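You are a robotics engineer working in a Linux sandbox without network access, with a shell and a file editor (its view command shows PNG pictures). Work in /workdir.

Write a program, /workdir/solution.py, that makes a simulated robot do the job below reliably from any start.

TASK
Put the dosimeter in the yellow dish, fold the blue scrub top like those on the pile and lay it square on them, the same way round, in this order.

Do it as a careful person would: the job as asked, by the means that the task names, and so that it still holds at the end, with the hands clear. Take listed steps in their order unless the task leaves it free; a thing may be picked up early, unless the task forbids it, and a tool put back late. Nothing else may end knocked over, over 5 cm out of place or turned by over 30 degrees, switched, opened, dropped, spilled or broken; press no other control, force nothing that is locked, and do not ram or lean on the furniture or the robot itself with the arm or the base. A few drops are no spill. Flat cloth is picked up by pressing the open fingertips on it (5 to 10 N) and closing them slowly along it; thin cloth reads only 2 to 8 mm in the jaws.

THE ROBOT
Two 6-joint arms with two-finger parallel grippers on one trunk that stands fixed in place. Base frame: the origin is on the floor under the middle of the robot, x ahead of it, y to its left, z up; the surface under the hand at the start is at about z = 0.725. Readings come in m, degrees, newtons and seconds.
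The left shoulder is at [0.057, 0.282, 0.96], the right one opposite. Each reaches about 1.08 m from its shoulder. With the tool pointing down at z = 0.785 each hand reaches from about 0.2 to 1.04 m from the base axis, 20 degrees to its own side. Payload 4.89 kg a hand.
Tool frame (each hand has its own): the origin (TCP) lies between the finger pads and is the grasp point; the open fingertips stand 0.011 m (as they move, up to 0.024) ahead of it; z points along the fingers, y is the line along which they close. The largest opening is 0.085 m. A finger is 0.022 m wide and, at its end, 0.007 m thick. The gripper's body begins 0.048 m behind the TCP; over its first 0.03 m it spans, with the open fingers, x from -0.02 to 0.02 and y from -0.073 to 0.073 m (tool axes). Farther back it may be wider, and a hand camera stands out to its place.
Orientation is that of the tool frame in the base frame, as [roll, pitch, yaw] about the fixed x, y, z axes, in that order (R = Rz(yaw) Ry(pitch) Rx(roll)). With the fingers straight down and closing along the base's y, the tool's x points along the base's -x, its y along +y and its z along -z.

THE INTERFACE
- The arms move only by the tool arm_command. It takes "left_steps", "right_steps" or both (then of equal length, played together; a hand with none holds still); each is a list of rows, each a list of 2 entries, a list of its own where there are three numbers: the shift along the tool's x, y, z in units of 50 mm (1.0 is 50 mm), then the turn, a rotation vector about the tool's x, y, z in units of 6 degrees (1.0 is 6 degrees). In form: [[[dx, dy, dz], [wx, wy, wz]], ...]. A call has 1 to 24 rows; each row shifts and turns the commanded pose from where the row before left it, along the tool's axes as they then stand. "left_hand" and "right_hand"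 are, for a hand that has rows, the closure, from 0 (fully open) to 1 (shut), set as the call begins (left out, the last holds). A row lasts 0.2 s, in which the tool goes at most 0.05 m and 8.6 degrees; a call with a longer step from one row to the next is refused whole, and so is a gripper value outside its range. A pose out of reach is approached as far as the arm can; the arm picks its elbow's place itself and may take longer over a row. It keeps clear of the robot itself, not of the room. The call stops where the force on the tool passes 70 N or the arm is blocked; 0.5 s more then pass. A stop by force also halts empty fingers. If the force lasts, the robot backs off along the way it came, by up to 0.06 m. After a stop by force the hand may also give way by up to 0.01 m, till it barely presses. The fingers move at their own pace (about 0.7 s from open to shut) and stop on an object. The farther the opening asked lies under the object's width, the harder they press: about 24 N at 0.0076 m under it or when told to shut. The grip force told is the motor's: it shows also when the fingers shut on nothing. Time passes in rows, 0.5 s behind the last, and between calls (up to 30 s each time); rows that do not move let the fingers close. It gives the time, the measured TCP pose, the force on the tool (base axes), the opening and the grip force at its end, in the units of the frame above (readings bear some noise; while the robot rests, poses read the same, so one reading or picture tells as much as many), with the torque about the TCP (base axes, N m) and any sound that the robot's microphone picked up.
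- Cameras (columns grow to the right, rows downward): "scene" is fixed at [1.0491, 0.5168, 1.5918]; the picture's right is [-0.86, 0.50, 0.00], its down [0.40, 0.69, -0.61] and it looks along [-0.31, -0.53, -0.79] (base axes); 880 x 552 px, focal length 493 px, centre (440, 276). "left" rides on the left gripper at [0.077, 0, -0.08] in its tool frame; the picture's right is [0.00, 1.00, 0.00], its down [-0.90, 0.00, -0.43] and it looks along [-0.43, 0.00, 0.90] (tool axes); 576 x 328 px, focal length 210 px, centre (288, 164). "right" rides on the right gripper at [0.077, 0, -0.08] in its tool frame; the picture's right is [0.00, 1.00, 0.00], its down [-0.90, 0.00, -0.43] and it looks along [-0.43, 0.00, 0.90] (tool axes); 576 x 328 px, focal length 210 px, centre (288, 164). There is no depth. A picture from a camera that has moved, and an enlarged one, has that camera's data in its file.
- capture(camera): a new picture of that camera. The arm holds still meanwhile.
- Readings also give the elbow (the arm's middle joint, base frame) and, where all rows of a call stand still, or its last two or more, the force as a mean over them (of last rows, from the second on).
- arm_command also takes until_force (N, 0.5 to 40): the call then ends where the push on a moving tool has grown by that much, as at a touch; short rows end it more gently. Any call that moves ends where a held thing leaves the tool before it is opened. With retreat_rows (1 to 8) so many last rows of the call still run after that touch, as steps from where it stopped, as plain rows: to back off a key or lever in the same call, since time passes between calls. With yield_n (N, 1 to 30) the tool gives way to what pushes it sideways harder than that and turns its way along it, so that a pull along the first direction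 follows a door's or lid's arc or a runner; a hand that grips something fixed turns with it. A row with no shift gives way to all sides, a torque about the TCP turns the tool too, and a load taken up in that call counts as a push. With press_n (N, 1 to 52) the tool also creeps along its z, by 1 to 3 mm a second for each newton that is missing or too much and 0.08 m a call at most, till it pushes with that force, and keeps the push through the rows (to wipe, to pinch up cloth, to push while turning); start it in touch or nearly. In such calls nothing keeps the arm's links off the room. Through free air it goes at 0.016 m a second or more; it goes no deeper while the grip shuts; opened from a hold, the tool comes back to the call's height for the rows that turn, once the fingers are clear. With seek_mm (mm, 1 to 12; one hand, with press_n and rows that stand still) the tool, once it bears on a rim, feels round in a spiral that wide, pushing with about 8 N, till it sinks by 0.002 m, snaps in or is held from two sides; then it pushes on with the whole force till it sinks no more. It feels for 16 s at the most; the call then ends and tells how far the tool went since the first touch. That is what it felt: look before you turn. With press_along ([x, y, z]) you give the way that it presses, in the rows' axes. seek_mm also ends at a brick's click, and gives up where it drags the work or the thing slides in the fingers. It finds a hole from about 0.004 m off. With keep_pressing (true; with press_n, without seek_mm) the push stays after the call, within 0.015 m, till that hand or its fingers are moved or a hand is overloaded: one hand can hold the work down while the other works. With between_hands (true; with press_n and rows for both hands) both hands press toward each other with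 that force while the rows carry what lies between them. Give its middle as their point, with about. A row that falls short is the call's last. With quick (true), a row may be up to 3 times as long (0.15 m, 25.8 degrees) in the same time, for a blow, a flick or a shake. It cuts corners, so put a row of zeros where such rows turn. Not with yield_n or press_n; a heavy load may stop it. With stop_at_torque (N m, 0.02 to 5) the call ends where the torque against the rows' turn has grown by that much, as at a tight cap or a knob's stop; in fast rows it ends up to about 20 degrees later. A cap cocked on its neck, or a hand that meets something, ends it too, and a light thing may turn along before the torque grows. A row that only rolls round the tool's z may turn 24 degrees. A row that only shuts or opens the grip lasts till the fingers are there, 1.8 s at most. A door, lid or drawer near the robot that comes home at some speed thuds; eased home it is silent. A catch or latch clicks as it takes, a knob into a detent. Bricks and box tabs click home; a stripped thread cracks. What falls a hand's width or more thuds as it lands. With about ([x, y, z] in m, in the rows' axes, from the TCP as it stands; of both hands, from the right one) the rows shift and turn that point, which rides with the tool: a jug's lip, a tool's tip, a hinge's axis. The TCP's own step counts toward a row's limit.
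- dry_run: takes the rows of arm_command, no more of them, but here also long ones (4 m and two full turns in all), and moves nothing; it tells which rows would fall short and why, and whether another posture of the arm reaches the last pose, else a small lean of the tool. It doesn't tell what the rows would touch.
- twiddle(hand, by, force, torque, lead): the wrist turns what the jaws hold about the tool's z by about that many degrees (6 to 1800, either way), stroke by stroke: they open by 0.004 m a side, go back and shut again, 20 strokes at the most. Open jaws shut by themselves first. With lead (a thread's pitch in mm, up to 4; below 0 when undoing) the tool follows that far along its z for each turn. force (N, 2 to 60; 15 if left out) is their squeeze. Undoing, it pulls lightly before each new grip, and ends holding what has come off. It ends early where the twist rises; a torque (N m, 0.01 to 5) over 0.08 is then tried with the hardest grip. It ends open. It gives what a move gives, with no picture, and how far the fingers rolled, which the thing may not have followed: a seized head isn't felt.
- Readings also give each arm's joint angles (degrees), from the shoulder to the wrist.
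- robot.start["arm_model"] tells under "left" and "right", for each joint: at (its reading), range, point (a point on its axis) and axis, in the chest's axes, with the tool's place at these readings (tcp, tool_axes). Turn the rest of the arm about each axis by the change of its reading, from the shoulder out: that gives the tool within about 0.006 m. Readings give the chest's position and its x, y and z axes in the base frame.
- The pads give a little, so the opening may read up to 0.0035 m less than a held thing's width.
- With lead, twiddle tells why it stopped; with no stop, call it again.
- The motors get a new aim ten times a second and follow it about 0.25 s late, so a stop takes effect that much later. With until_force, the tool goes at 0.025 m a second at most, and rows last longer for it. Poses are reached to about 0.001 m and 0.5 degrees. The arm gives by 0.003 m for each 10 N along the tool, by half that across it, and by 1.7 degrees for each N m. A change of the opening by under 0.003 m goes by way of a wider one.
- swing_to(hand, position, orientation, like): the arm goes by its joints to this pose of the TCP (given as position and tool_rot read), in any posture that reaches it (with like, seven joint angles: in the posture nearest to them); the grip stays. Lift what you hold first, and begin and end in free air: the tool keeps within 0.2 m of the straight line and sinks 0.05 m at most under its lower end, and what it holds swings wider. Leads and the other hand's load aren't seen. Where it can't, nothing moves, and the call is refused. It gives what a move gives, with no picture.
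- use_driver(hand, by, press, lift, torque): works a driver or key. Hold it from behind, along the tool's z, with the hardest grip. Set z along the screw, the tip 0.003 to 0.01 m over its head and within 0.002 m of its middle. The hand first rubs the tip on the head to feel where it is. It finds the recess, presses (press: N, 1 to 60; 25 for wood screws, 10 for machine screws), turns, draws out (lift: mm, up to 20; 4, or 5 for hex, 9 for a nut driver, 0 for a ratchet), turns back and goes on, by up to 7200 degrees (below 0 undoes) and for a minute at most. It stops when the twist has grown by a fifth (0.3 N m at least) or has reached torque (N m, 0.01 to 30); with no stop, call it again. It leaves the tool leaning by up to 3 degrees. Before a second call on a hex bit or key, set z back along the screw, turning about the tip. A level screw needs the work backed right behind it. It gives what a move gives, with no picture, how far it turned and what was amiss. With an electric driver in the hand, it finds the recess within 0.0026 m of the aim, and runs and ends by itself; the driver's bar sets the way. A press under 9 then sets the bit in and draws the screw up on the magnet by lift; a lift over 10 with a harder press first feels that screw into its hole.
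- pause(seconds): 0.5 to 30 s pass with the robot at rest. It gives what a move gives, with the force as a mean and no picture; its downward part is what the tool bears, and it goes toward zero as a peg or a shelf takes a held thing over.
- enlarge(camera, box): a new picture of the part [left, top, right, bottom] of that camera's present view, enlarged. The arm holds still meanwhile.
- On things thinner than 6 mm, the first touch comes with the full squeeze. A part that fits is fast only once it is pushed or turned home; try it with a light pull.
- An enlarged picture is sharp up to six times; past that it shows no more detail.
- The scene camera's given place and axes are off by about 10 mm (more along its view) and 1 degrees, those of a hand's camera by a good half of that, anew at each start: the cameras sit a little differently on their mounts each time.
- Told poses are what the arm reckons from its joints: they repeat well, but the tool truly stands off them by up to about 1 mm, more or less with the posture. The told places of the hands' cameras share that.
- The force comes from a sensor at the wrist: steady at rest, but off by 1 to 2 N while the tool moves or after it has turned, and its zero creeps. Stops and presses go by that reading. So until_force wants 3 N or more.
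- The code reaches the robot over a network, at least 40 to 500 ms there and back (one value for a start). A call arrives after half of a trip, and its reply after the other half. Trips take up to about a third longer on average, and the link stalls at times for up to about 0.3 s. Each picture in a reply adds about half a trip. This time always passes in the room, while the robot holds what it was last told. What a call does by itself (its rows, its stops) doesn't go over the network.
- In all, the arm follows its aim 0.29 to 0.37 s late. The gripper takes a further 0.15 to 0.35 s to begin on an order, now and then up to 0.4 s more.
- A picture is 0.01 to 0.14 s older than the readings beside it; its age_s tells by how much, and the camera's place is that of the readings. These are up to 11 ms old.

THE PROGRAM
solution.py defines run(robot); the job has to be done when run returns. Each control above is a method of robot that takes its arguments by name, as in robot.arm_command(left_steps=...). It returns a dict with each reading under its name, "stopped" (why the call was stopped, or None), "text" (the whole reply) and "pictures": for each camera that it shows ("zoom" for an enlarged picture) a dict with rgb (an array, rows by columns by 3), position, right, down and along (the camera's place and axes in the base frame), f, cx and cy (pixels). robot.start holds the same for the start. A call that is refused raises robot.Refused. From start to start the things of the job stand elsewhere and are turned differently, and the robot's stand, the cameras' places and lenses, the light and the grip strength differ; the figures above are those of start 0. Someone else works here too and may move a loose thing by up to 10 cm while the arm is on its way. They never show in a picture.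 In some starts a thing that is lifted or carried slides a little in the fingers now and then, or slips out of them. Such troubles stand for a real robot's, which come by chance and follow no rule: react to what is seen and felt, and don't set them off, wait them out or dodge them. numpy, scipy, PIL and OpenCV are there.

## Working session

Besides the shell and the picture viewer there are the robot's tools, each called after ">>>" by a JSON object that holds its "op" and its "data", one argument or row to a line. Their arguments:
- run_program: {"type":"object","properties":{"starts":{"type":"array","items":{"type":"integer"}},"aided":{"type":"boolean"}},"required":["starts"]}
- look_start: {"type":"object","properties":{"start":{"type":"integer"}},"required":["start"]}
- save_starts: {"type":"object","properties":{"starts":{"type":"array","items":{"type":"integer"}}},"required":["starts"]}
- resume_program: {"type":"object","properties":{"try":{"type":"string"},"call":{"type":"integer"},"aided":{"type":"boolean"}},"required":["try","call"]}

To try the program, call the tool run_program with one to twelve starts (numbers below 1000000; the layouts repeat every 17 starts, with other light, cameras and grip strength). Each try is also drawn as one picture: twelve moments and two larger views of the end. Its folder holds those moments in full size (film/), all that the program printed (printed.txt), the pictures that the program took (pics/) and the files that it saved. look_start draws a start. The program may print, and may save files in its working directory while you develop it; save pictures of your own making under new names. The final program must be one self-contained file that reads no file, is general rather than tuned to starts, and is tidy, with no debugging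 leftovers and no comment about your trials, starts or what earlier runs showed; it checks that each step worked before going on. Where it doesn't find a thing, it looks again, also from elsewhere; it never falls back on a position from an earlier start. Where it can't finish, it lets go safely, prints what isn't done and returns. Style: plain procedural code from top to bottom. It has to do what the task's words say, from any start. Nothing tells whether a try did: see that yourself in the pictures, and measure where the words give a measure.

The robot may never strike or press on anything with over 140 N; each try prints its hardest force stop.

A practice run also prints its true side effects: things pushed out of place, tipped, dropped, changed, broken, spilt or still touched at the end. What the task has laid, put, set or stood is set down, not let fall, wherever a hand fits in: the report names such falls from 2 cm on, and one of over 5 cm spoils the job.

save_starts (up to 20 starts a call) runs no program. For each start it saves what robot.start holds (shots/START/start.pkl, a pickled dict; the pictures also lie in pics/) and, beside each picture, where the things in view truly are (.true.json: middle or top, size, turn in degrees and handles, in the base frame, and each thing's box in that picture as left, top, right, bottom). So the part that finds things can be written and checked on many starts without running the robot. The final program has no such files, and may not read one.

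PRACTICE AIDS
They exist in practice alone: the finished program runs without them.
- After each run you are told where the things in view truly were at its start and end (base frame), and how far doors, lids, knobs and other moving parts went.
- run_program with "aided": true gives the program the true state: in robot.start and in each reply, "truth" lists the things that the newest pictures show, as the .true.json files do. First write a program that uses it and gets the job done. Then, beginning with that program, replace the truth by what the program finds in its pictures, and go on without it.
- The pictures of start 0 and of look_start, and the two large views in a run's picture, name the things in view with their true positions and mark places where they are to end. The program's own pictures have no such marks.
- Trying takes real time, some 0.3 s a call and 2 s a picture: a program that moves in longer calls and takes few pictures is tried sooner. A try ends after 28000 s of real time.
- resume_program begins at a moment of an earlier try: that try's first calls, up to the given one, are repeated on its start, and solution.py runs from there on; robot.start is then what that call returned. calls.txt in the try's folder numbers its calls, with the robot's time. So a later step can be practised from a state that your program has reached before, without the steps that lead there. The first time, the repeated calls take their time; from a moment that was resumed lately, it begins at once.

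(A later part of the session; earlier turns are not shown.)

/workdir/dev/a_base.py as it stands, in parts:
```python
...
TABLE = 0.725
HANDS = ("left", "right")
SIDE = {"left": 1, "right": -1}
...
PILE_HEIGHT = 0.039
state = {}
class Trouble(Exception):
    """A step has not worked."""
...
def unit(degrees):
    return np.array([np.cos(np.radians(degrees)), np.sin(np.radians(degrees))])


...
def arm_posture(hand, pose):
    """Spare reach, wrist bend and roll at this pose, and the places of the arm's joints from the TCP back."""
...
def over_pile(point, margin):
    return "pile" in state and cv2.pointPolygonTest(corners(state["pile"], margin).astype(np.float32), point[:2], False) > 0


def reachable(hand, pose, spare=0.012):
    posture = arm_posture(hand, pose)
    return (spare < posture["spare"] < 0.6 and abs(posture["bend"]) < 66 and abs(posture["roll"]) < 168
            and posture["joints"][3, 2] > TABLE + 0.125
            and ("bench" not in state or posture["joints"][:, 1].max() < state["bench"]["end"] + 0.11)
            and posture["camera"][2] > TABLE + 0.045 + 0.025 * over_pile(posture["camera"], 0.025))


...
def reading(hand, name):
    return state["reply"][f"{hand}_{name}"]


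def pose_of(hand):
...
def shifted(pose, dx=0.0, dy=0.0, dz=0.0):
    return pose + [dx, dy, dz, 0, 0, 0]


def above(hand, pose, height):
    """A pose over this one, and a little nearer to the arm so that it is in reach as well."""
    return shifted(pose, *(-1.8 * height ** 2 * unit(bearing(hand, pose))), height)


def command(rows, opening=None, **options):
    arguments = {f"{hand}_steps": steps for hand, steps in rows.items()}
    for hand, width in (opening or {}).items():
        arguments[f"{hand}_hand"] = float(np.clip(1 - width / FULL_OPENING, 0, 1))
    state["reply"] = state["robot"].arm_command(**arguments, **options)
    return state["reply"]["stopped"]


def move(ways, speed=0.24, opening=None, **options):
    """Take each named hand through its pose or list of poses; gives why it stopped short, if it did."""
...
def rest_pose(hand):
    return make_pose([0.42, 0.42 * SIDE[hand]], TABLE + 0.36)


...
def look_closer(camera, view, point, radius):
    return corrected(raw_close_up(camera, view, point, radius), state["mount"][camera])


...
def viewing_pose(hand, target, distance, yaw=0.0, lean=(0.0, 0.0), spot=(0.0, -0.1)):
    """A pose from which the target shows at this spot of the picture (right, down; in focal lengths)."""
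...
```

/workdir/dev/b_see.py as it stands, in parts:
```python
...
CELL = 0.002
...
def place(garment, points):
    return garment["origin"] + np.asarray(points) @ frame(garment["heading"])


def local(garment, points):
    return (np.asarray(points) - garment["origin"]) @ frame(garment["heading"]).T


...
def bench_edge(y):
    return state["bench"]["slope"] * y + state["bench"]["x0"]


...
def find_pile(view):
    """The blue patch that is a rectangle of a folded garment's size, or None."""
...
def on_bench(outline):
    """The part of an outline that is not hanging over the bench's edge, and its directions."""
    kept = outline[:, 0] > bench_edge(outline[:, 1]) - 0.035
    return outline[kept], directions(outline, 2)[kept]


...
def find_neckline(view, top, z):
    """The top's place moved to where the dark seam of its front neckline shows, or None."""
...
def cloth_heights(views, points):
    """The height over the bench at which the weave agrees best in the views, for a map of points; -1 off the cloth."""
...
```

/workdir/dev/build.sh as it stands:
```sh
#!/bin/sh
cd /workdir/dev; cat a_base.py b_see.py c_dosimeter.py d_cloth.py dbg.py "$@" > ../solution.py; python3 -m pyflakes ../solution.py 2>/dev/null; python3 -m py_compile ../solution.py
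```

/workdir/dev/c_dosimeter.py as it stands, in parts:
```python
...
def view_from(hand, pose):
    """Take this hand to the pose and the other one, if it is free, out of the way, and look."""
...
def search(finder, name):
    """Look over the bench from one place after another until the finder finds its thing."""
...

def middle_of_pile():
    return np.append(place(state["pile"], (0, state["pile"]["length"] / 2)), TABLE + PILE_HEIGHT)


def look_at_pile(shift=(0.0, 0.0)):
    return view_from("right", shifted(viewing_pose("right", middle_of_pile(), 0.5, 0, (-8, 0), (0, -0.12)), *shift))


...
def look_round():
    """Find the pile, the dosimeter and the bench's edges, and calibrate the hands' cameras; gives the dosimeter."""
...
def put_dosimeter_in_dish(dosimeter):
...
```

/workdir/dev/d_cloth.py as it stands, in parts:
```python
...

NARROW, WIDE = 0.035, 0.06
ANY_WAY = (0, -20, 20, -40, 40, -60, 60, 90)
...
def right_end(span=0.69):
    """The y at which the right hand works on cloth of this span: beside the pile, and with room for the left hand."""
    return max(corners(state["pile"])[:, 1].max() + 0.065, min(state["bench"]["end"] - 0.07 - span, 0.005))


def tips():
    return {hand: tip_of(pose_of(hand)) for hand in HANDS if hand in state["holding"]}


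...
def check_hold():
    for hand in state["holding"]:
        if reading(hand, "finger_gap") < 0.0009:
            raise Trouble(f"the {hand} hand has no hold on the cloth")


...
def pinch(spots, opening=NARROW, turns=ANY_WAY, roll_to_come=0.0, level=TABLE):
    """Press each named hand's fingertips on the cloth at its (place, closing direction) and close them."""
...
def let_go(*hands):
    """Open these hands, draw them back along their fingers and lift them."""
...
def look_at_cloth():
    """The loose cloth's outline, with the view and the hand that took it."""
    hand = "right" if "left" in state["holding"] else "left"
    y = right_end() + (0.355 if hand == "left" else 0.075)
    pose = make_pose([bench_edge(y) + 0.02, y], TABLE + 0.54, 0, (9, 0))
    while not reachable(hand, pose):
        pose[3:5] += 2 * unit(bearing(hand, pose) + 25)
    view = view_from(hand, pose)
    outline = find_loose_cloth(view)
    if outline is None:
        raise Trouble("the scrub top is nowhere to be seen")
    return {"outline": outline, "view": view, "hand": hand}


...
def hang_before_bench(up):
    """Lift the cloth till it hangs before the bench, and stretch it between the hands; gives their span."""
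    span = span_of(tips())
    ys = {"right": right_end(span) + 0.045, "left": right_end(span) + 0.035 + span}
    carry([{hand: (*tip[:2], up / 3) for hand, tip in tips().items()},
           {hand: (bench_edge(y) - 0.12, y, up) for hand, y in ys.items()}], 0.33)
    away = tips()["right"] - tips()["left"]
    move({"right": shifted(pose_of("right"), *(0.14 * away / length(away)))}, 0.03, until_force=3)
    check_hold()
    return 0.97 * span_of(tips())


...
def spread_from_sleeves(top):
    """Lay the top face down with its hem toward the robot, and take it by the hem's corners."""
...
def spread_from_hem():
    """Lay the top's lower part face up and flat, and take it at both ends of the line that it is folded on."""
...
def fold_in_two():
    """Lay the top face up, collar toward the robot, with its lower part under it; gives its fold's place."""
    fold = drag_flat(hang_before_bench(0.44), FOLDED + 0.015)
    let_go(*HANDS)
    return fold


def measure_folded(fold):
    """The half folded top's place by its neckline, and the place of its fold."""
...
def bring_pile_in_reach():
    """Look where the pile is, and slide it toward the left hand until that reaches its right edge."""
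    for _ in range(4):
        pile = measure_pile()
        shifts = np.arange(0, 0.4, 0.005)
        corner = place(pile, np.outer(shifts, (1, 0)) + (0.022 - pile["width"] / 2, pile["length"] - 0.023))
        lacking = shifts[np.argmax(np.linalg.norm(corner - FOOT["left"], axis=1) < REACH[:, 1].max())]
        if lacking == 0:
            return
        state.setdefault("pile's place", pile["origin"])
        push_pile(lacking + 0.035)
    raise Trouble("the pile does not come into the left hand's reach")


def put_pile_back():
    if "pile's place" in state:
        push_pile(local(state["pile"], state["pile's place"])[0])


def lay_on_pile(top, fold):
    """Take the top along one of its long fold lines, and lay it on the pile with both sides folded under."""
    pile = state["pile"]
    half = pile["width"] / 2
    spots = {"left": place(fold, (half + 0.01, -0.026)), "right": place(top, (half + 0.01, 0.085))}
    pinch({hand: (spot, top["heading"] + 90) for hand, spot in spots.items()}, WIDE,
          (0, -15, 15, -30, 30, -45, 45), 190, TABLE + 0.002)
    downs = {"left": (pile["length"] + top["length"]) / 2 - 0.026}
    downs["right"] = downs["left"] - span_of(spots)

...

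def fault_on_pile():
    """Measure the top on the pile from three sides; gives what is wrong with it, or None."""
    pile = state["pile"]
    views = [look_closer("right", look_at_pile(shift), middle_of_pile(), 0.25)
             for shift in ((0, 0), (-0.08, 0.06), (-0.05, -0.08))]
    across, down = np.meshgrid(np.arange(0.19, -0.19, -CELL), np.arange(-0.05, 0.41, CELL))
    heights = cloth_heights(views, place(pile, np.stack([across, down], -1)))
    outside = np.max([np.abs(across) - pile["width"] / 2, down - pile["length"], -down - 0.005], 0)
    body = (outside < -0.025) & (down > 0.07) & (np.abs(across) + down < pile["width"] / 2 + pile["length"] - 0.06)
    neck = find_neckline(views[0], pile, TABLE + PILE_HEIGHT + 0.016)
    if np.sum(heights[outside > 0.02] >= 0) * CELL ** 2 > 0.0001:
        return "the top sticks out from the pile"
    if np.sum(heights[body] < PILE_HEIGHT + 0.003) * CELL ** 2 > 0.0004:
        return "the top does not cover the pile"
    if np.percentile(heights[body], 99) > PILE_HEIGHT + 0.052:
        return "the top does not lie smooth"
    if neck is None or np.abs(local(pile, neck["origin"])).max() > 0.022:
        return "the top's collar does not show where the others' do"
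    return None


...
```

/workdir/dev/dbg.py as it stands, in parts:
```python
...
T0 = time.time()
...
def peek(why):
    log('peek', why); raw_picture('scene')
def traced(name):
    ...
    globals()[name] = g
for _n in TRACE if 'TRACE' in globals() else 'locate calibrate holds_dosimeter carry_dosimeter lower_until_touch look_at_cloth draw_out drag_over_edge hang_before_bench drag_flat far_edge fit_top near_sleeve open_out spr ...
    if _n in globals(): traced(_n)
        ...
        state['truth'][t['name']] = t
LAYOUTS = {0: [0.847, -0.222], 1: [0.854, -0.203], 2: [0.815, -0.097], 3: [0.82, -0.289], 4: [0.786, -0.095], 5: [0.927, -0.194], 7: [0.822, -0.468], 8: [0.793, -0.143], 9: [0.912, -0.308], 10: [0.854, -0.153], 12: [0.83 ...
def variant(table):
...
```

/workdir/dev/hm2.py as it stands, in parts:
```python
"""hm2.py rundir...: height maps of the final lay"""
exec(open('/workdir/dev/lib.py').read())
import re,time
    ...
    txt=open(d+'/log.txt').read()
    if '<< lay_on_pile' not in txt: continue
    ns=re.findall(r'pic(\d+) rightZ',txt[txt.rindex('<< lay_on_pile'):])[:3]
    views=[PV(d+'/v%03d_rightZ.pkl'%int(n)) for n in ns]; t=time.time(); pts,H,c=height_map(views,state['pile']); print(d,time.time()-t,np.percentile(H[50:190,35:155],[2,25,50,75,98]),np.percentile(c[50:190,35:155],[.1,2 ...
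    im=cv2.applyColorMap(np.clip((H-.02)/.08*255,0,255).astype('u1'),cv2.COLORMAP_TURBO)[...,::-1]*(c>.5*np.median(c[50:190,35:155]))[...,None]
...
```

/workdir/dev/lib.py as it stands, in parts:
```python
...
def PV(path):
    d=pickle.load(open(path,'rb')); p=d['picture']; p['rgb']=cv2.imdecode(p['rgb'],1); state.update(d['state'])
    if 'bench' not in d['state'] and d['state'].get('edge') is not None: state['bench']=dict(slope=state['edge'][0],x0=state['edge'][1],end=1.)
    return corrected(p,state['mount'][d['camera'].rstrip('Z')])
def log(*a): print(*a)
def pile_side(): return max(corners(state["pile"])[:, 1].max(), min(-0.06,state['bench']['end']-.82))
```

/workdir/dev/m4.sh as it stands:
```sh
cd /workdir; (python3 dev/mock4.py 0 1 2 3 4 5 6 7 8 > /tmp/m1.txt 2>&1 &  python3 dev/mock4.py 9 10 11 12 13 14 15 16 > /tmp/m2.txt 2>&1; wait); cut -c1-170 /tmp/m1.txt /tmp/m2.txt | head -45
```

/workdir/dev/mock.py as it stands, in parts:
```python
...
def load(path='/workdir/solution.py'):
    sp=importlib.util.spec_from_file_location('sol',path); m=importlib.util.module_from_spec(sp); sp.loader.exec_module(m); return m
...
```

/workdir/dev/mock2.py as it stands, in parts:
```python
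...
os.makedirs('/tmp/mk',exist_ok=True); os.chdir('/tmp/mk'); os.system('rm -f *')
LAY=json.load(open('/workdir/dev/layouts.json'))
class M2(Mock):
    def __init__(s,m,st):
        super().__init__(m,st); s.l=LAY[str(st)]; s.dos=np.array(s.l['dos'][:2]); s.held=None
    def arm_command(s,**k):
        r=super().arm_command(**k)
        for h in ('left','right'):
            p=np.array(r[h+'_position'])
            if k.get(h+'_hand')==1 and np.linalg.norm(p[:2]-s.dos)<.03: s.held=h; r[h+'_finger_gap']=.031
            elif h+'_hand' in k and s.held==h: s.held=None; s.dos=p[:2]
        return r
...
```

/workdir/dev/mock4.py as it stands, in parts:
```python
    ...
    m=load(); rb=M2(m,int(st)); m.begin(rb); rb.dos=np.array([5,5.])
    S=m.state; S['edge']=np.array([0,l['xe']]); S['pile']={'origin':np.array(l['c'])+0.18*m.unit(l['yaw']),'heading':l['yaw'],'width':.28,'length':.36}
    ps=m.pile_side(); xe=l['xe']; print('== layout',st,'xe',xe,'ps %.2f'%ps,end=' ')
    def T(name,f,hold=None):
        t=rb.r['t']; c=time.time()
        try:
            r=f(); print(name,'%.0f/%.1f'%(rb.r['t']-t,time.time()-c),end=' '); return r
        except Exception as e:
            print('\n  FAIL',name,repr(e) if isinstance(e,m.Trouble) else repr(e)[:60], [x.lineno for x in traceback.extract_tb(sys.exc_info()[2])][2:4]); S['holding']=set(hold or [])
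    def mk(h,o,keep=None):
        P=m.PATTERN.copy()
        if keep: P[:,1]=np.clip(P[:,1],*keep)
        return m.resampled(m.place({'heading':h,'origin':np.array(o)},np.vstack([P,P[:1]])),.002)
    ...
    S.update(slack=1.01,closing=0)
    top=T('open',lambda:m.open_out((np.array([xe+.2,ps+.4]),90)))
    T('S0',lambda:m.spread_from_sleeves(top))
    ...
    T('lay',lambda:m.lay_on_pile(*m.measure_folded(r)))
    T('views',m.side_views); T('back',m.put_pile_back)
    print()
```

```bash
cd /workdir/dev; python3 - <<'EOF'
D='d_cloth.py'
s=open(D).read()
i=s.index('def fault_on_pile')
s=s[:i]+'''def scan_pile():
    """A close-up of the pile, and how far the cloth stands over the pile's own height all over PILE_MAP."""
    views = [look_closer("right", look_at_pile(shift), middle_of(state["pile"]), 0.25)
             for shift in ((0, 0), (-0.08, 0.06), (-0.05, -0.08))]
    return views[0], cloth_heights(views, place(state["pile"], PILE_MAP)) - PILE_HEIGHT


def check_on_pile():
    pile, (view, heights) = state["pile"], scan_pile()
    aside, short = np.abs(PILE_MAP[..., 0]) - pile["width"] / 2, pile["length"] - PILE_MAP[..., 1]
    outside = np.max([aside, -short, -PILE_MAP[..., 1] - 0.005], 0)
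    body = (outside < -0.025) & (PILE_MAP[..., 1] > 0.07) & (short - aside > 0.06)
    neck = find_neckline(view, pile, TABLE + PILE_HEIGHT + 0.016)
    if np.sum(heights[outside > 0.02] >= -PILE_HEIGHT) * CELL ** 2 > 0.0001:
        raise Trouble("the top sticks out from the pile")
    if np.sum(heights[body] < 0.003) * CELL ** 2 > 0.0004:
        raise Trouble("the top does not cover the pile")
    if np.percentile(heights[body], 99) > 0.052:
        raise Trouble("the top does not lie smooth")
    if neck is None or np.abs(local(pile, neck["origin"])).max() > 0.022:
        raise Trouble("the top's collar does not show where the others' do")


# ---------------------------------------------------------------- the job

ATTEMPTS, LAST_BEGINNING = 8, 1200


def put_down():
    """Free both hands; cloth that is still held is first laid on the free part of the bench."""
    state["holding"] = set([hand for hand in tips() if reading(hand, "finger_gap") >= THINNEST][:1])
    for hand in HANDS:
        if hand not in state["holding"]:
            lift = np.clip(TABLE + 0.16 - pose_of(hand)[2], 0, 0.12)
            move({hand: [pose_of(hand)] * 3 + [above(hand, pose_of(hand), lift), rest_pose(hand)]}, opening={hand: WIDE})
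    for hand, tip in tips().items():
        if tip[2] > TABLE + 0.08 or over_pile(tip, 0):
            y = right_end() + 0.25 + 0.12 * SIDE[hand]
            carry([{hand: (*tip[:2], max(tip[2] - TABLE, 0.5))}]
                  + [{hand: (bench_edge(y) + inward, y, up)} for inward, up in ((0.05, 0.78), (0.14, 0.72), (0.36, 0.04))])
        let_go(hand)


def clear_pile():
    """Take the top off the pile, if it lies there."""
    inside = ndimage.distance_transform_edt(scan_pile()[1] > 0.007) * CELL
    if inside.max() > 0.03:
        spot = place(state["pile"], PILE_MAP.reshape(-1, 2)[inside.argmax()])
        pinch({"right": (spot, 90)}, level=TABLE + PILE_HEIGHT + 0.008)
        put_down()


def fold_and_pile_top():
    for attempt in range(1, ATTEMPTS + 1):
        try:
            if attempt > 1:
                put_down()
                clear_pile()
                put_pile_back()
            spread_from_sleeves(open_out())
            spread_from_hem()
            fold = fold_in_two()
            bring_pile_in_reach()
            lay_on_pile(*measure_folded(fold))
            check_on_pile()
            return
        except Trouble as trouble:
            if attempt == ATTEMPTS or state["reply"]["t"] > LAST_BEGINNING:
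                raise
            print(f"Folding anew, since {trouble}.")


def run(robot):
    state.clear()
    state.update(robot=robot, reply=robot.start, holding=set(), mount={hand: np.zeros(6) for hand in HANDS})
    undone = "The dosimeter is not in the dish and the scrub top is not folded"
    try:
        put_dosimeter_in_dish(look_round())
        undone = "The scrub top does not lie neatly folded on the pile"
        fold_and_pile_top()
        print("The dosimeter is in the dish, and the scrub top lies folded on the pile.")
    except Trouble as trouble:
        print(f"{undone}: {trouble}.")
    for step in (put_down, put_pile_back, put_down):
        try:
            step()
        except Trouble as trouble:
            print(f"In leaving the bench, {trouble}.")
'''
s=s.replace('''def put_pile_back():
    if "pile's place" in state:
        push_pile(local(state["pile"], state["pile's place"])[0])
''','''def put_pile_back():
    """Slide the pile back to where it was found, if it was slid away from there."""
    if "pile's place" not in state:
        return
    for _ in range(3):
        push_pile(local(state["pile"], state["pile's place"])[0])
        seen = find_pile(look_at_pile()) or state["pile"]
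        origin = middle_of(seen)[:2] + state["pile"]["length"] / 2 * unit(seen["heading"])
        state["pile"] = dict(state["pile"], origin=origin, heading=seen["heading"])
        if abs(local(state["pile"], state["pile's place"])[0]) < 0.02:
            del state["pile's place"]
            return
    raise Trouble("the pile does not go back to its place")
''')
s=s.replace('''state.setdefault("pile's place", pile["origin"])''','''state.setdefault("pile's place", middle_of(pile)[:2])''')
s=s.replace('''the pile

def push_pile''','''the pile

PILE_MAP = np.stack(np.meshgrid(np.arange(0.19, -0.19, -CELL), np.arange(-0.05, 0.41, CELL)), -1)


def push_pile''')
s=s.replace('NARROW, WIDE = 0.035, 0.06','NARROW, WIDE, THINNEST = 0.035, 0.06, 0.0009').replace('"finger_gap") < 0.0009','"finger_gap") < THINNEST')
s=s.replace('''    if outline is None:
''','''    if outline is None or len(on_bench(outline)[0]) < 100:
''')
open(D,'w').write(s)
C='c_dosimeter.py'; s=open(C).read()
s=s.replace('''def middle_of_pile():
    return np.append(place(state["pile"], (0, state["pile"]["length"] / 2)), TABLE + PILE_HEIGHT)''','''def middle_of(pile):
    return np.append(place(pile, (0, pile["length"] / 2)), TABLE + PILE_HEIGHT)''')
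s=s.replace('''    return view_from("right", shifted(viewing_pose("right", middle_of_pile(), 0.5, 0, (-8, 0), (0, -0.12)), *shift))''','''    pose = viewing_pose("right", middle_of(state["pile"]), 0.5, 0, (-8, 0), (0, -0.12))
    return view_from("right", shifted(pose, *shift))''')
open(C,'w').write(s)
A='a_base.py'; s=open(A).read()
s=s.replace('''    state["reply"] = state["robot"].arm_command(**arguments, **options)
''','''    try:
        state["reply"] = state["robot"].arm_command(**arguments, **options)
    except state["robot"].Refused as refusal:
        return f"the move was refused ({refusal})"
''')
open(A,'w').write(s)

s=open('dbg.py').read()
i=s.index('for _n in TRACE')
s=s[:i]+'''for _n in 'locate calibrate holds_dosimeter carry_dosimeter lower_until_touch look_at_cloth draw_out drag_over_edge hang_before_bench drag_flat far_edge fit_top near_sleeve open_out spread_from_sleeves spread_from_hem fold_in_two measure_folded push_pile put_down find_neckline turn_over lay_on_pile pinch find_pile find_bench check_on_pile clear_pile put_pile_back'.split():
    traced(_n)
_carry = carry
def carry(*a, **k):
    _carry(*a, **k)
    if traceback.extract_stack()[-2].name == 'lay_on_pile': peek('lay')
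def _init(self, *a):
    Exception.__init__(self, *a); log('TROUBLE', *a)
    if state.get('cloth'): peek('trouble')
Trouble.__init__ = _init
_run, _open_out = run, open_out
class Enough(Exception): pass
LIMIT = 1500
def open_out():
    state['cloth'] = True
    if time.time() - T0 > LIMIT:
        look_at_cloth(); raise Enough()
    return _open_out()
def begin(robot):
    state.update(holding=set(), robot=robot, reply=robot.start, mount={c: np.zeros(6) for c in ('left', 'right', 'scene')})
def run(robot):
    try:
        _run(robot); peek('end')
    except Exception:
        log(traceback.format_exc())
        print(traceback.format_exc()[-100:])
'''+s[s.index('LAYOUTS = '):]
open('dbg.py','w').write(s)

import json
L=json.load(open('layouts.json'))
for e,ks in {0.6:(7,13),0.7:(9,),0.8:(3,),0.85:(0,1,6),0.9:(5,11),0.95:(2,8,10,14),1.0:(4,12,16,15)}.items():
    for k in ks: L[str(k)]['end']=e
json.dump(L,open('layouts.json','w'))
s=open('mock4.py').read()
s=s.replace("S['edge']=np.array([0,l['xe']])","S['bench']=dict(slope=0,x0=l['xe'],end=l['end'])").replace('ps=m.pile_side()','ps=m.right_end()-.065')
s=s.replace("queue=[","queue=[lambda:mk(-110,[xe+.2,ps+.4])*.4+.6*np.array([xe+.2,ps+.4]),").replace("m.open_out((np.array([xe+.2,ps+.4]),90))","m.open_out()")
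s=s.replace("T('views',m.side_views); T('back',m.put_pile_back)","m.cloth_heights=lambda v,p:np.pad(np.full(np.array(p.shape[:2])-40,.06),20)\n    T('clear',m.clear_pile); T('back',m.put_pile_back); T('down',m.put_down)")
open('mock4.py','w').write(s)
s=open('lib.py').read()
s=s.replace("state['mount'][d['camera'].rstrip('Z')]","state['mount'].get(d['camera'].rstrip('Z'),np.zeros(6))")
open('lib.py','w').write(s)
EOF
sh build.sh; sh m4.sh; python3 mock2.py 4; tail -5 /tmp/mk/log.txt | cut -c1-200
```

```text
== layout 0 xe 0.61 ps -0.06 open 83/2.2 S0 30/0.7 [0.41 168]S180 32/0.5 [0.38 176]T 11/0.3 push 3/0.0 lay 34/1.1 clear 27/0.3 back 0/0.0 down 7/0.0 
== layout 1 xe 0.61 ps -0.06 open 83/2.6 S0 30/0.9 [0.41 168]S180 31/0.7 [0.38 176]T 11/0.4 push 3/0.0 lay 34/1.5 clear 27/0.3 back 0/0.0 down 7/0.0 
== layout 2 xe 0.56 ps 0.05 open 85/2.3 S0 31/0.9 [0.40 168]S180 31/0.5 [0.38 173]T 11/0.3 push 3/0.0 lay 34/1.0 clear 27/0.3 back 0/0.0 down 7/0.0 
== layout 3 xe 0.56 ps -0.06 open 82/1.7 S0 30/0.7 [0.43 178]S180 32/0.4 [0.39 180]T 11/0.3 push 2/0.0 lay 35/1.1 clear 27/0.3 back 0/0.0 down 7/0.0 
== layout 4 xe 0.56 ps 0.05 open 84/2.8 S0 31/1.0 [0.40 168]S180 31/0.6 [0.38 174]T 11/0.4 push 3/0.0 lay 34/1.2 clear 27/0.4 back 0/0.0 down 7/0.0 
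== layout 5 xe 0.61 ps -0.05 open 83/2.0 S0 30/0.7 [0.41 168]S180 31/0.5 [0.38 175]T 11/0.3 push 3/0.0 lay 34/1.2 clear 27/0.3 back 0/0.0 down 7/0.0 
== layout 6 xe 0.61 ps -0.06 open 83/1.9 S0 30/0.7 [0.41 168]S180 32/0.5 [0.38 176]T 11/0.3 push 3/0.0 lay 35/1.1 clear 27/0.4 back 0/0.0 down 7/0.0 
== layout 7 xe 0.56 ps -0.22 open 81/1.8 S0 30/0.7 [0.43 178]S180 32/0.5 [0.39 180]T 11/0.3 push 18/0.0 lay 35/1.1 clear 27/0.3 back 15/0.0 down 5/0.0 
== layout 8 xe 0.56 ps 0.00 open 84/1.9 S0 31/0.8 [0.43 169]S180 31/0.7 [0.39 180]T 11/0.4 push 3/0.0 lay 32/1.3 clear 27/0.4 back 0/0.0 down 7/0.0 
== layout 9 xe 0.56 ps -0.13 open 82/1.9 S0 30/0.7 [0.43 178]S180 32/0.4 [0.38 180]T 11/0.3 push 2/0.0 lay 36/1.2 clear 27/0.3 back 0/0.0 down 7/0.0 
== layout 10 xe 0.61 ps -0.00 open 85/2.2 S0 30/0.8 [0.38 168]S180 31/0.5 [0.38 168]T 11/0.4 push 3/0.0 lay 37/1.4 clear 27/0.5 back 0/0.0 down 7/0.0 
== layout 11 xe 0.66 ps -0.03 open 84/2.4 S0 31/0.8 [0.35 168]S180 31/0.5 [0.35 168]T 11/0.3 push 3/0.0 lay 36/1.3 clear 27/0.5 back 0/0.0 down 7/0.0 
== layout 12 xe 0.56 ps 0.06 open 84/2.1 S0 31/0.7 [0.40 168]S180 31/0.5 [0.38 172]T 11/0.3 push 2/0.0 lay 34/1.3 clear 27/0.4 back 0/0.0 down 7/0.0 
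== layout 13 xe 0.56 ps -0.22 open 81/2.0 S0 30/0.8 [0.43 178]S180 32/0.5 [0.39 180]T 11/0.3 push 19/0.0 lay 35/1.1 clear 27/0.2 back 16/0.0 down 5/0.0 
== layout 14 xe 0.61 ps 0.02 open 84/2.7 S0 31/0.8 [0.37 168]S180 31/0.7 [0.37 168]T 11/0.3 push 3/0.0 lay 35/1.2 clear 27/0.4 back 0/0.0 down 7/0.0 
== layout 15 xe 0.56 ps 0.06 open 85/2.0 S0 31/0.8 [0.40 168]S180 31/0.6 [0.38 173]T 11/0.4 push 3/0.0 lay 35/1.1 clear 27/0.4 back 0/0.0 down 7/0.0 
== layout 16 xe 0.56 ps 0.07 open 85/2.2 S0 31/1.0 [0.39 168]S180 31/0.6 [0.38 170]T 11/0.4 push 2/0.0 lay 34/1.5 clear 27/0.4 back 0/0.0 down 7/0.0 
start 4
The dosimeter is not in the dish and the scrub top is not folded: the bench's edges cannot be made out.
 t 45.00000000000001
[  43.0     1] call55 5r 2.0s l [0.42, 0.42, 1.085, 0, 0, 0] F[0.0, 0.0, 0.0] g0.0600  
[  45.0     1] call56 5r 2.0s r [0.42, -0.42, 1.085, 0, 0, 0] F[0.0, 0.0, 0.0] g0.0600  
[  45.0     1] << put_down None
[  45.0     1] peek end
[  45.0     1] pic57 scene
```

```bash
cd /workdir; grep -h "STOP" runs/014_start24/log.txt runs/014_start30/log.txt | grep -v until_force | cut -c1-200 | head -4; cat > /tmp/t.py <<'EOF'
exec(open('/workdir/dev/lib.py').read())
import re
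for d in ('runs/014_start24','runs/014_start30'):
    for l in open(d+'/log.txt'):
        if 'STOP' in l and 'until_force' not in l:
            q=re.search(r' l \[([^\]]*)\]',l); print(arm_posture('left',np.array(eval(q[1]),float))['joints'][:,1].round(3))
for d in ('runs/014_start38','runs/014_start26'):
    txt=open(d+'/log.txt').read()
    ns=re.findall(r'pic(\d+) rightZ',txt[txt.rindex('<< lay_on_pile'):])[:3]
    views=[PV(d+'/v%03d_rightZ.pkl'%int(n)) for n in ns]
    look_at_pile=lambda s:None; look_closer=lambda *a:views.pop(0)
    try: check_on_pile(); print(d,'ok')
    except Trouble as e: print(d,e)
EOF
python3 /tmp/t.py; sed -i 's/        rect(s.l\[.c.\],.286/        rect((.9,s.l["end"]+.1),.2,.8,0,.725,(100,100,100))\n&/' dev/mock2.py; python3 dev/mock2.py 4 | cut -c1-150 | head; grep -E "carry_dos|find_bench" /tmp/mk/log.txt | cut -c1-200
```

```text
[ 125.5   340] call74 6r 1.9s l [0.885, 0.607, 0.822, 0, 0, 140] F[1.2, 3.0, 1.3] g0.0036  STOP stopped in row 5 (left hand): the arm was blocked; the commanded pose is now the measured one
[ 156.5   573] call85 4r 1.5s l [0.883, 0.606, 0.818, 0, -1, -141] F[-1.5, -2.6, -0.9] g0.0040  STOP stopped in row 3 (left hand): the arm was blocked; the commanded pose is now the measured one
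[ 162.4   622] call88 9r 3.1s l [0.882, 0.606, 0.86, 0, -1, -141] F[-0.8, -1.9, -0.6] g0.0347  STOP stopped in row 8 (left hand): the arm was blocked; the commanded pose is now the measured one
[ 185.2   797] call96 4r 1.6s l [0.889, 0.605, 0.813, 0, -1, -20] F[-0.6, 0.1, -0.4] g0.0032  STOP stopped in row 4 (left hand): the arm was blocked; the commanded pose is now the measured one
[0.607 0.607 0.57  0.694 0.555 0.397 0.296]
[0.606 0.61  0.573 0.697 0.556 0.399 0.296]
[0.606 0.61  0.572 0.697 0.553 0.396 0.296]
[0.605 0.609 0.572 0.696 0.557 0.399 0.296]
[0.608 0.608 0.571 0.695 0.555 0.398 0.296]
[0.605 0.605 0.568 0.693 0.555 0.397 0.295]
[0.605 0.605 0.568 0.693 0.551 0.393 0.295]
[0.605 0.609 0.572 0.696 0.556 0.399 0.296]
[0.606 0.606 0.569 0.693 0.552 0.394 0.296]
runs/014_start38 ok
runs/014_start26 the top sticks out from the pile
start 4
Folding anew, since the right hand cannot reach [0.83 0.33 0.72].
Folding anew, since the right hand cannot reach [0.83 0.33 0.72].
Folding anew, since the right hand cannot reach [0.83 0.33 0.72].
Folding anew, since the right hand cannot reach [0.83 0.33 0.72].
Folding anew, since the right hand cannot reach [0.83 0.33 0.72].
Folding anew, since the right hand cannot reach [0.83 0.33 0.72].
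Folding anew, since the right hand cannot reach [0.83 0.33 0.72].
The scrub top does not lie neatly folded on the pile: the right hand cannot reach [0.83 0.33 0.72].
 t 491.2000000000004
[  33.6     0] >> find_bench {'f': 210.0, 'middle': array([287.5, 163.5]), 'position': array([0.499, 0.485, 1.292])}
[  33.6     0] << find_bench {'slope': 0.0, 'x0': 0.561, 'end': 0.999}
[  39.6     0] >> carry_dosimeter right {'centre': array([0.672, 0.161]), 'z': 0.742, 'size': array([0.031, 0.052]), 'along': 30.234} [ 0.657 -0.351] 0.004
[  54.4     1] << carry_dosimeter None
```

```bash
cd /workdir/dev; sed -i 's/state\["bench"\]\["end"\] + 0.11)/state["bench"]["end"] + 0.065)/' a_base.py; sh build.sh; sh m4.sh | grep -B1 -E "FAIL|UNREACH"
```

```text
(no output)
```

>>> {"op": "run_program", "data": {
  "starts": [24,30,31,26,19,28],
  "aided": true
}}

```text
start 24: the program ran to its end; ended at 376 s after 157 calls; force stops 0; side effects: none; picture: runs/015_start24/film.png
truly, at the start (base frame, m): dosimeter middle [0.713, -0.181, 0.733], turned -144.0 degrees; dosimeter dish top [0.761, -0.737, 0.729], turned -102.0 degrees; blue scrub top middle [0.86, 0.034, 0.764], its own corners (two of the hem, then the upper outer ends) [[0.731, 0.061, 0.727], [0.812, 0.047, 0.727], [0.856, -0.035, 0.726], [0.765, 0.144, 0.726]], the middle of its top edge [0.981, 0.04, 0.727], 14% lying open; folded blue scrub top middle [0.822, -0.468, 0.754], turned -95.0 degrees; folded blue scrub top middle [0.827, -0.471, 0.734], turned -98.0 degrees
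truly, at the end (base frame, m): dosimeter middle [0.761, -0.735, 0.737], turned 171.0 degrees; dosimeter dish top [0.761, -0.737, 0.729], turned -102.0 degrees; blue scrub top middle [0.845, 0.192, 0.762], its own corners (two of the hem, then the upper outer ends) [[0.83, 0.183, 0.745], [0.813, 0.179, 0.727], [0.755, 0.234, 0.726], [0.848, 0.204, 0.752]], the middle of its top edge [0.794, 0.161, 0.728], 13% lying open
Folding anew, since the cloth could not be carried: the left hand fell short.
 open_out
    look_at_cloth(); raise Enough()
                     ^^^^^^^^^^^^^^
<run_path>.Enough

start 30: the program ran to its end; ended at 308 s after 157 calls; force stops 0; side effects: none; picture: runs/015_start30/film.png
truly, at the start (base frame, m): dosimeter middle [0.765, -0.252, 0.733], turned 4.0 degrees; dosimeter dish top [0.671, -0.76, 0.729], turned -99.0 degrees; blue scrub top middle [0.847, 0.021, 0.764], its own corners (two of the hem, then the upper outer ends) [[0.732, 0.086, 0.727], [0.805, 0.048, 0.727], [0.822, -0.044, 0.726], [0.79, 0.154, 0.726]], the middle of its top edge [0.964, -0.01, 0.727], 14% lying open; folded blue scrub top middle [0.828, -0.489, 0.754], turned -93.0 degrees; folded blue scrub top middle [0.833, -0.49, 0.734], turned -96.0 degrees
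truly, at the end (base frame, m): dosimeter middle [0.67, -0.759, 0.737], turned -39.0 degrees; dosimeter dish top [0.671, -0.76, 0.729], turned -99.0 degrees; blue scrub top middle [0.874, 0.224, 0.756], its own corners (two of the hem, then the upper outer ends) [[0.874, 0.265, 0.726], [0.737, 0.175, 0.726], [0.7, 0.271, 0.726], [0.863, 0.239, 0.74]], the middle of its top edge [0.857, 0.193, 0.726], 16% lying open
Folding anew, since the cloth could not be carried: the left hand fell short.
 open_out
    look_at_cloth(); raise Enough()
                     ^^^^^^^^^^^^^^
<run_path>.Enough

start 31: the program ran to its end; ended at 246 s after 137 calls; force stops 0; side effects: none; picture: runs/015_start31/film.png
truly, at the start (base frame, m): dosimeter middle [0.804, 0.18, 0.733], turned -124.0 degrees; dosimeter dish top [0.76, -0.39, 0.729], turned -101.0 degrees; blue scrub top middle [0.948, 0.441, 0.764], its own corners (two of the hem, then the upper outer ends) [[0.828, 0.497, 0.727], [0.904, 0.465, 0.727], [0.928, 0.375, 0.726], [0.881, 0.57, 0.726]], the middle of its top edge [1.067, 0.42, 0.727], 14% lying open
truly, at the end (base frame, m): dosimeter middle [0.759, -0.389, 0.737], turned -160.0 degrees; dosimeter dish top [0.76, -0.39, 0.729], turned -101.0 degrees; blue scrub top middle [0.857, 0.232, 0.759], its own corners (two of the hem, then the upper outer ends) [[0.708, 0.151, 0.727], [0.763, 0.351, 0.737], [0.81, 0.186, 0.73], [0.878, 0.164, 0.746]], the middle of its top edge [0.944, 0.188, 0.729], 16% lying open
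Folding anew, since the left hand has no hold on the cloth.
 open_out
    look_at_cloth(); raise Enough()
                     ^^^^^^^^^^^^^^
<run_path>.Enough

start 26: the program ran to its end; ended at 354 s after 153 calls; force stops 0; side effects: none; picture: runs/015_start26/film.png
truly, at the start (base frame, m): dosimeter middle [0.644, -0.092, 0.733], turned 65.0 degrees; dosimeter dish top [0.66, -0.578, 0.729], turned -56.0 degrees; blue scrub top middle [0.893, 0.21, 0.764], its own corners (two of the hem, then the upper outer ends) [[0.771, 0.26, 0.727], [0.848, 0.232, 0.727], [0.877, 0.143, 0.726], [0.82, 0.335, 0.726]], the middle of its top edge [1.014, 0.194, 0.727], 14% lying open
truly, at the end (base frame, m): dosimeter middle [0.661, -0.578, 0.737], turned 21.0 degrees; dosimeter dish top [0.66, -0.578, 0.729], turned -56.0 degrees; blue scrub top middle [0.895, -0.291, 0.776], its own corners (two of the hem, then the upper outer ends) [[1.027, -0.288, 0.766], [1.042, -0.343, 0.766], [0.956, -0.212, 0.765], [0.949, -0.335, 0.773]], the middle of its top edge [1.075, -0.324, 0.766], 27% lying open
The dosimeter is in the dish, and the scrub top lies folded on the pile.

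start 19: the program ran to its end; ended at 323 s after 165 calls; force stops 0; side effects: none; picture: runs/015_start19/film.png
truly, at the start (base frame, m): dosimeter middle [0.772, 0.157, 0.733], turned -120.0 degrees; dosimeter dish top [0.765, -0.341, 0.729], turned -106.0 degrees; blue scrub top middle [0.78, 0.382, 0.764], its own corners (two of the hem, then the upper outer ends) [[0.681, 0.47, 0.727], [0.745, 0.417, 0.727], [0.742, 0.324, 0.726], [0.752, 0.524, 0.726]], the middle of its top edge [0.888, 0.327, 0.727], 14% lying open; folded blue scrub top middle [0.815, -0.097, 0.754], turned -87.0 degrees; folded blue scrub top middle [0.819, -0.09, 0.734], turned -89.0 degrees; yellow dish middle [0.765, -0.341, 0.736], turned -106.0 degrees
truly, at the end (base frame, m): dosimeter middle [0.765, -0.34, 0.737], turned -150.0 degrees; dosimeter dish top [0.765, -0.341, 0.729], turned -106.0 degrees; blue scrub top middle [0.813, -0.084, 0.776], its own corners (two of the hem, then the upper outer ends) [[0.94, -0.082, 0.768], [0.992, -0.125, 0.766], [0.883, -0.001, 0.765], [0.845, -0.123, 0.78]], the middle of its top edge [0.984, -0.074, 0.766], 26% lying open
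The dosimeter is in the dish, and the scrub top lies folded on the pile.

start 28: the program ran to its end; ended at 387 s after 187 calls; force stops 0; side effects: none; picture: runs/015_start28/film.png
truly, at the start (base frame, m): dosimeter middle [0.885, 0.078, 0.733], turned 139.0 degrees; dosimeter dish top [0.787, -0.469, 0.729], turned -99.0 degrees; blue scrub top middle [0.876, 0.345, 0.764], its own corners (two of the hem, then the upper outer ends) [[0.745, 0.362, 0.727], [0.827, 0.354, 0.727], [0.878, 0.276, 0.726], [0.773, 0.447, 0.726]], the middle of its top edge [0.997, 0.362, 0.727], 14% lying open; folded blue scrub top middle [0.892, -0.2, 0.754], turned -85.0 degrees; folded blue scrub top middle [0.896, -0.191, 0.734], turned -87.0 degrees; yellow dish middle [0.787, -0.469, 0.736], turned -99.0 degrees
truly, at the end (base frame, m): dosimeter middle [0.782, -0.465, 0.737], turned 61.0 degrees; dosimeter dish top [0.787, -0.469, 0.729], turned -99.0 degrees; blue scrub top middle [0.918, 0.379, 0.759], its own corners (two of the hem, then the upper outer ends) [[0.914, 0.345, 0.726], [0.99, 0.385, 0.735], [0.968, 0.467, 0.758], [0.846, 0.332, 0.726]], the middle of its top edge [0.876, 0.462, 0.731], 16% lying open
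Folding anew, since the right hand has no hold on the cloth.
 open_out
    look_at_cloth(); raise Enough()
                     ^^^^^^^^^^^^^^
<run_path>.Enough
```

```bash
cd /workdir; cat > dev/ev.sh <<'EOF'
for d in "$@"; do echo "== $d"; grep -E "TROUBLE|STOP|<< fit_top|<< far_edge|<< measure_folded|<< find_bench|<< find_pile|>> (open_out|turn_over|spread_from|fold_in|push_pile|lay_on|check_on|clear_pile|carry_dos)|<< (check_on|hang_before)" $d/log.txt | grep -v "until_force" | sed -E "s/'outline': '\.\.', //; s/'fit': '\.\.', //; s/array//g; s/'hand': '[a-z]*', //; s/; the commanded.*//" | cut -c1-${W:-190}; done
EOF
sh dev/ev.sh runs/015_start24 runs/015_start30 runs/015_start31 runs/015_start28 | grep -v -E "find_pile|find_bench|carry_dos"
```

```text
== runs/015_start24
[  94.8    93] >> open_out
[ 148.8   757] << hang_before_bench 0.677
[ 164.0   945] << fit_top {'origin': ([ 0.741, -0.028]), 'heading': -131.296, 'score': 0.911}
[ 164.0   958] >> spread_from_sleeves {'origin': ([ 0.741, -0.028]), 'heading': -131.296, 'score': 0.911}
[ 182.0  1144] << hang_before_bench 0.673
[ 210.2  1351] >> spread_from_hem
[ 218.1  1424] << hang_before_bench 0.416
[ 234.1  1568] << far_edge {'origin': ([1.004, 0.211]), 'heading': 183.981, 'width': 0.483}
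[ 257.3  1771] >> fold_in_two
[ 265.8  1855] << hang_before_bench 0.463
[ 279.1  1972] >> push_pile 0.115
[ 299.7  1999] << far_edge {'origin': ([0.964, 0.231]), 'heading': 179.913, 'width': 0.494}
[ 299.7  2000] << measure_folded [{'origin': ([0.581, 0.217]), 'heading': 179.913, 'length': 0.384}, {'origin': ([0.964, 0.231]), 'heading': 179.913, 'width': 0.494}]
[ 299.7  2000] >> lay_on_pile {'origin': ([0.581, 0.217]), 'heading': 179.913, 'length': 0.384} {'origin': ([0.964, 0.231]), 'heading': 179.913, 'width': 0.494}
[ 326.0  2263] TROUBLE the cloth could not be carried: the left hand fell short
[ 344.6  2455] >> clear_pile
[ 353.6  2473] >> push_pile -0.113
== runs/015_start30
[  66.1    73] >> open_out
[ 112.5   700] << hang_before_bench 0.67
[ 126.6   845] << fit_top {'origin': ([ 0.722, -0.013]), 'heading': -131.743, 'score': 0.876}
[ 126.6   849] >> spread_from_sleeves {'origin': ([ 0.722, -0.013]), 'heading': -131.743, 'score': 0.876}
[ 146.4  1042] << hang_before_bench 0.677
[ 166.2  1176] >> spread_from_hem
[ 171.7  1263] << hang_before_bench 0.395
[ 187.9  1421] << far_edge {'origin': ([1.014, 0.203]), 'heading': 180.391, 'width': 0.462}
[ 208.1  1609] >> fold_in_two
[ 214.8  1740] << hang_before_bench 0.454
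[ 226.7  1932] >> push_pile 0.15
[ 244.0  1959] << far_edge {'origin': ([0.961, 0.232]), 'heading': 179.373, 'width': 0.495}
[ 244.0  1959] << measure_folded [{'origin': ([0.597, 0.24 ]), 'heading': 179.373, 'length': 0.364}, {'origin': ([0.961, 0.232]), 'heading': 179.373, 'width': 0.495}]
[ 244.0  1959] >> lay_on_pile {'origin': ([0.597, 0.24 ]), 'heading': 179.373, 'length': 0.364} {'origin': ([0.961, 0.232]), 'heading': 179.373, 'width': 0.495}
[ 265.2  2186] TROUBLE the cloth could not be carried: the left hand fell short
[ 282.6  2387] >> clear_pile
[ 288.4  2404] >> push_pile -0.148
== runs/015_start31
[  73.1    82] >> open_out
[ 119.1   686] << hang_before_bench 0.649
[ 134.1   851] << fit_top {'origin': ([0.926, 0.114]), 'heading': -117.319, 'score': 0.71}
[ 134.1   859] >> turn_over {'origin': ([0.926, 0.114]), 'heading': -117.319, 'score': 0.71}
[ 138.1   897] << fit_top {'origin': ([0.892, 0.026]), 'heading': -123.558, 'score': 0.864}
[ 171.6  1213] << hang_before_bench 0.552
[ 185.9  1364] << fit_top {'origin': ([0.858, 0.01 ]), 'heading': -89.373, 'score': 0.589}
[ 185.9  1370] >> turn_over {'origin': ([0.858, 0.01 ]), 'heading': -89.373, 'score': 0.589}
[ 216.5  1719] call121 16r 1.6s l [0.943, 0.55, 0.819, 0, 0, -23] F[-2.5, 0.7, -0.8] g0.0000 r [0.735, -0.064, 0.88, 0, 0, 59] F[-0.3, 0.6, -0.7] g0.0033 {'quick': True} STOP stopped in row 
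[ 216.5  1719] TROUBLE the left hand has no hold on the cloth
[ 235.3  2087] >> clear_pile
== runs/015_start28
[  60.5    69] call63 21r 2.1s r [0.869, 0.008, 0.798, 8, 8, 45] F[0.5, 0.5, 0.1] g0.0000  STOP stopped in row 8 (right hand): the held thing left the tool
[  86.8    97] >> open_out
[ 125.8   658] << hang_before_bench 0.647
[ 142.0   838] << fit_top {'origin': ([0.991, 0.315]), 'heading': -155.291, 'score': 0.38}
[ 188.4  1305] << hang_before_bench 0.595
[ 204.0  1474] << fit_top {'origin': ([1.282, 0.172]), 'heading': -75.104, 'score': 0.27}
[ 249.9  1981] << hang_before_bench 0.737
[ 264.9  2278] << fit_top {'origin': ([0.909, 0.174]), 'heading': -135.415, 'score': 0.823}
[ 264.9  2290] >> spread_from_sleeves {'origin': ([0.909, 0.174]), 'heading': -135.415, 'score': 0.823}
[ 286.2  2695] << hang_before_bench 0.62
[ 313.2  2897] >> spread_from_hem
[ 320.5  2959] << hang_before_bench 0.43
[ 334.2  3054] << far_edge {'origin': ([1.024, 0.235]), 'heading': 165.969, 'width': 0.472}
[ 358.3  3238] >> fold_in_two
[ 359.7  3253] call171 10r 1.4s l [0.804, 0.507, 0.842, -1, 0, 76] F[-2.6, 4.8, -5.8] g0.0027 r [0.707, 0.111, 0.841, -1, 0, 76] F[4.1, -1.7, -10.0] g0.0000 {'quick': True} STOP stopped in r
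[ 359.7  3253] TROUBLE the right hand has no hold on the cloth
[ 377.8  3397] >> clear_pile
```

```bash
cd /workdir; sh dev/ev.sh runs/015_start26 runs/015_start19 | grep -v -E "find_bench|carry_dos"; python3 dev/fin.py runs/015_start26 runs/015_start19
```

```text
== runs/015_start26
[   2.0     3] << find_pile {'origin': ([ 1.082, -0.327]), 'heading': -5.476, 'width': 0.279, 'length': 0.364}
[  62.1    64] << find_pile {'origin': ([ 1.088, -0.322]), 'heading': -5.119, 'width': 0.279, 'length': 0.363}
[  99.1   102] >> open_out
[ 151.3   773] << hang_before_bench 0.649
[ 166.7   968] << fit_top {'origin': ([0.734, 0.08 ]), 'heading': -128.892, 'score': 0.946}
[ 166.7   979] >> spread_from_sleeves {'origin': ([0.734, 0.08 ]), 'heading': -128.892, 'score': 0.946}
[ 187.9  1211] << hang_before_bench 0.65
[ 216.1  1421] >> spread_from_hem
[ 222.9  1486] << hang_before_bench 0.41
[ 238.9  1642] << far_edge {'origin': ([1.016, 0.218]), 'heading': 179.203, 'width': 0.47}
[ 262.4  1861] >> fold_in_two
[ 270.2  1963] << hang_before_bench 0.452
[ 283.7  2078] << find_pile {'origin': ([ 1.089, -0.322]), 'heading': -5.083, 'width': 0.279, 'length': 0.364}
[ 287.6  2083] << far_edge {'origin': ([0.964, 0.231]), 'heading': 179.959, 'width': 0.498}
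[ 287.6  2085] << measure_folded [{'origin': ([0.59 , 0.242]), 'heading': 179.959, 'length': 0.374}, {'origin': ([0.964, 0.231]), 'heading': 179.959, 'width': 0.498}]
[ 287.6  2085] >> lay_on_pile {'origin': ([0.59 , 0.242]), 'heading': 179.959, 'length': 0.374} {'origin': ([0.964, 0.231]), 'heading': 179.959, 'width': 0.498}
[ 330.9  2548] >> check_on_pile
[ 340.4  2562] << check_on_pile None
== runs/015_start19
[   1.6     4] << find_pile {'origin': ([ 0.989, -0.087]), 'heading': 3.708, 'width': 0.278, 'length': 0.365}
[  41.0    53] << find_pile {'origin': ([ 0.992, -0.086]), 'heading': 3.113, 'width': 0.28, 'length': 0.362}
[  94.8   108] >> open_out
[ 143.8   801] << hang_before_bench 0.654
[ 157.9   957] << fit_top {'origin': ([0.748, 0.206]), 'heading': -127.529, 'score': 0.896}
[ 157.9   964] >> spread_from_sleeves {'origin': ([0.748, 0.206]), 'heading': -127.529, 'score': 0.896}
[ 179.7  1179] << hang_before_bench 0.613
[ 203.2  1363] >> spread_from_hem
[ 209.3  1425] << hang_before_bench 0.411
[ 222.7  1562] << far_edge {'origin': ([0.992, 0.315]), 'heading': 168.825, 'width': 0.461}
[ 243.0  1730] >> fold_in_two
[ 250.0  1804] << hang_before_bench 0.462
[ 261.2  1925] << find_pile {'origin': ([ 0.992, -0.086]), 'heading': 3.198, 'width': 0.28, 'length': 0.364}
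[ 263.6  1928] << far_edge {'origin': ([0.966, 0.333]), 'heading': 175.051, 'width': 0.493}
[ 263.6  1929] << measure_folded [{'origin': ([0.607, 0.389]), 'heading': 175.051, 'length': 0.362}, {'origin': ([0.966, 0.333]), 'heading': 175.051, 'width': 0.493}]
[ 263.6  1929] >> lay_on_pile {'origin': ([0.607, 0.389]), 'heading': 175.051, 'length': 0.362} {'origin': ([0.966, 0.333]), 'heading': 175.051, 'width': 0.493}
[ 304.2  2413] >> check_on_pile
[ 312.0  2426] << check_on_pile None
```

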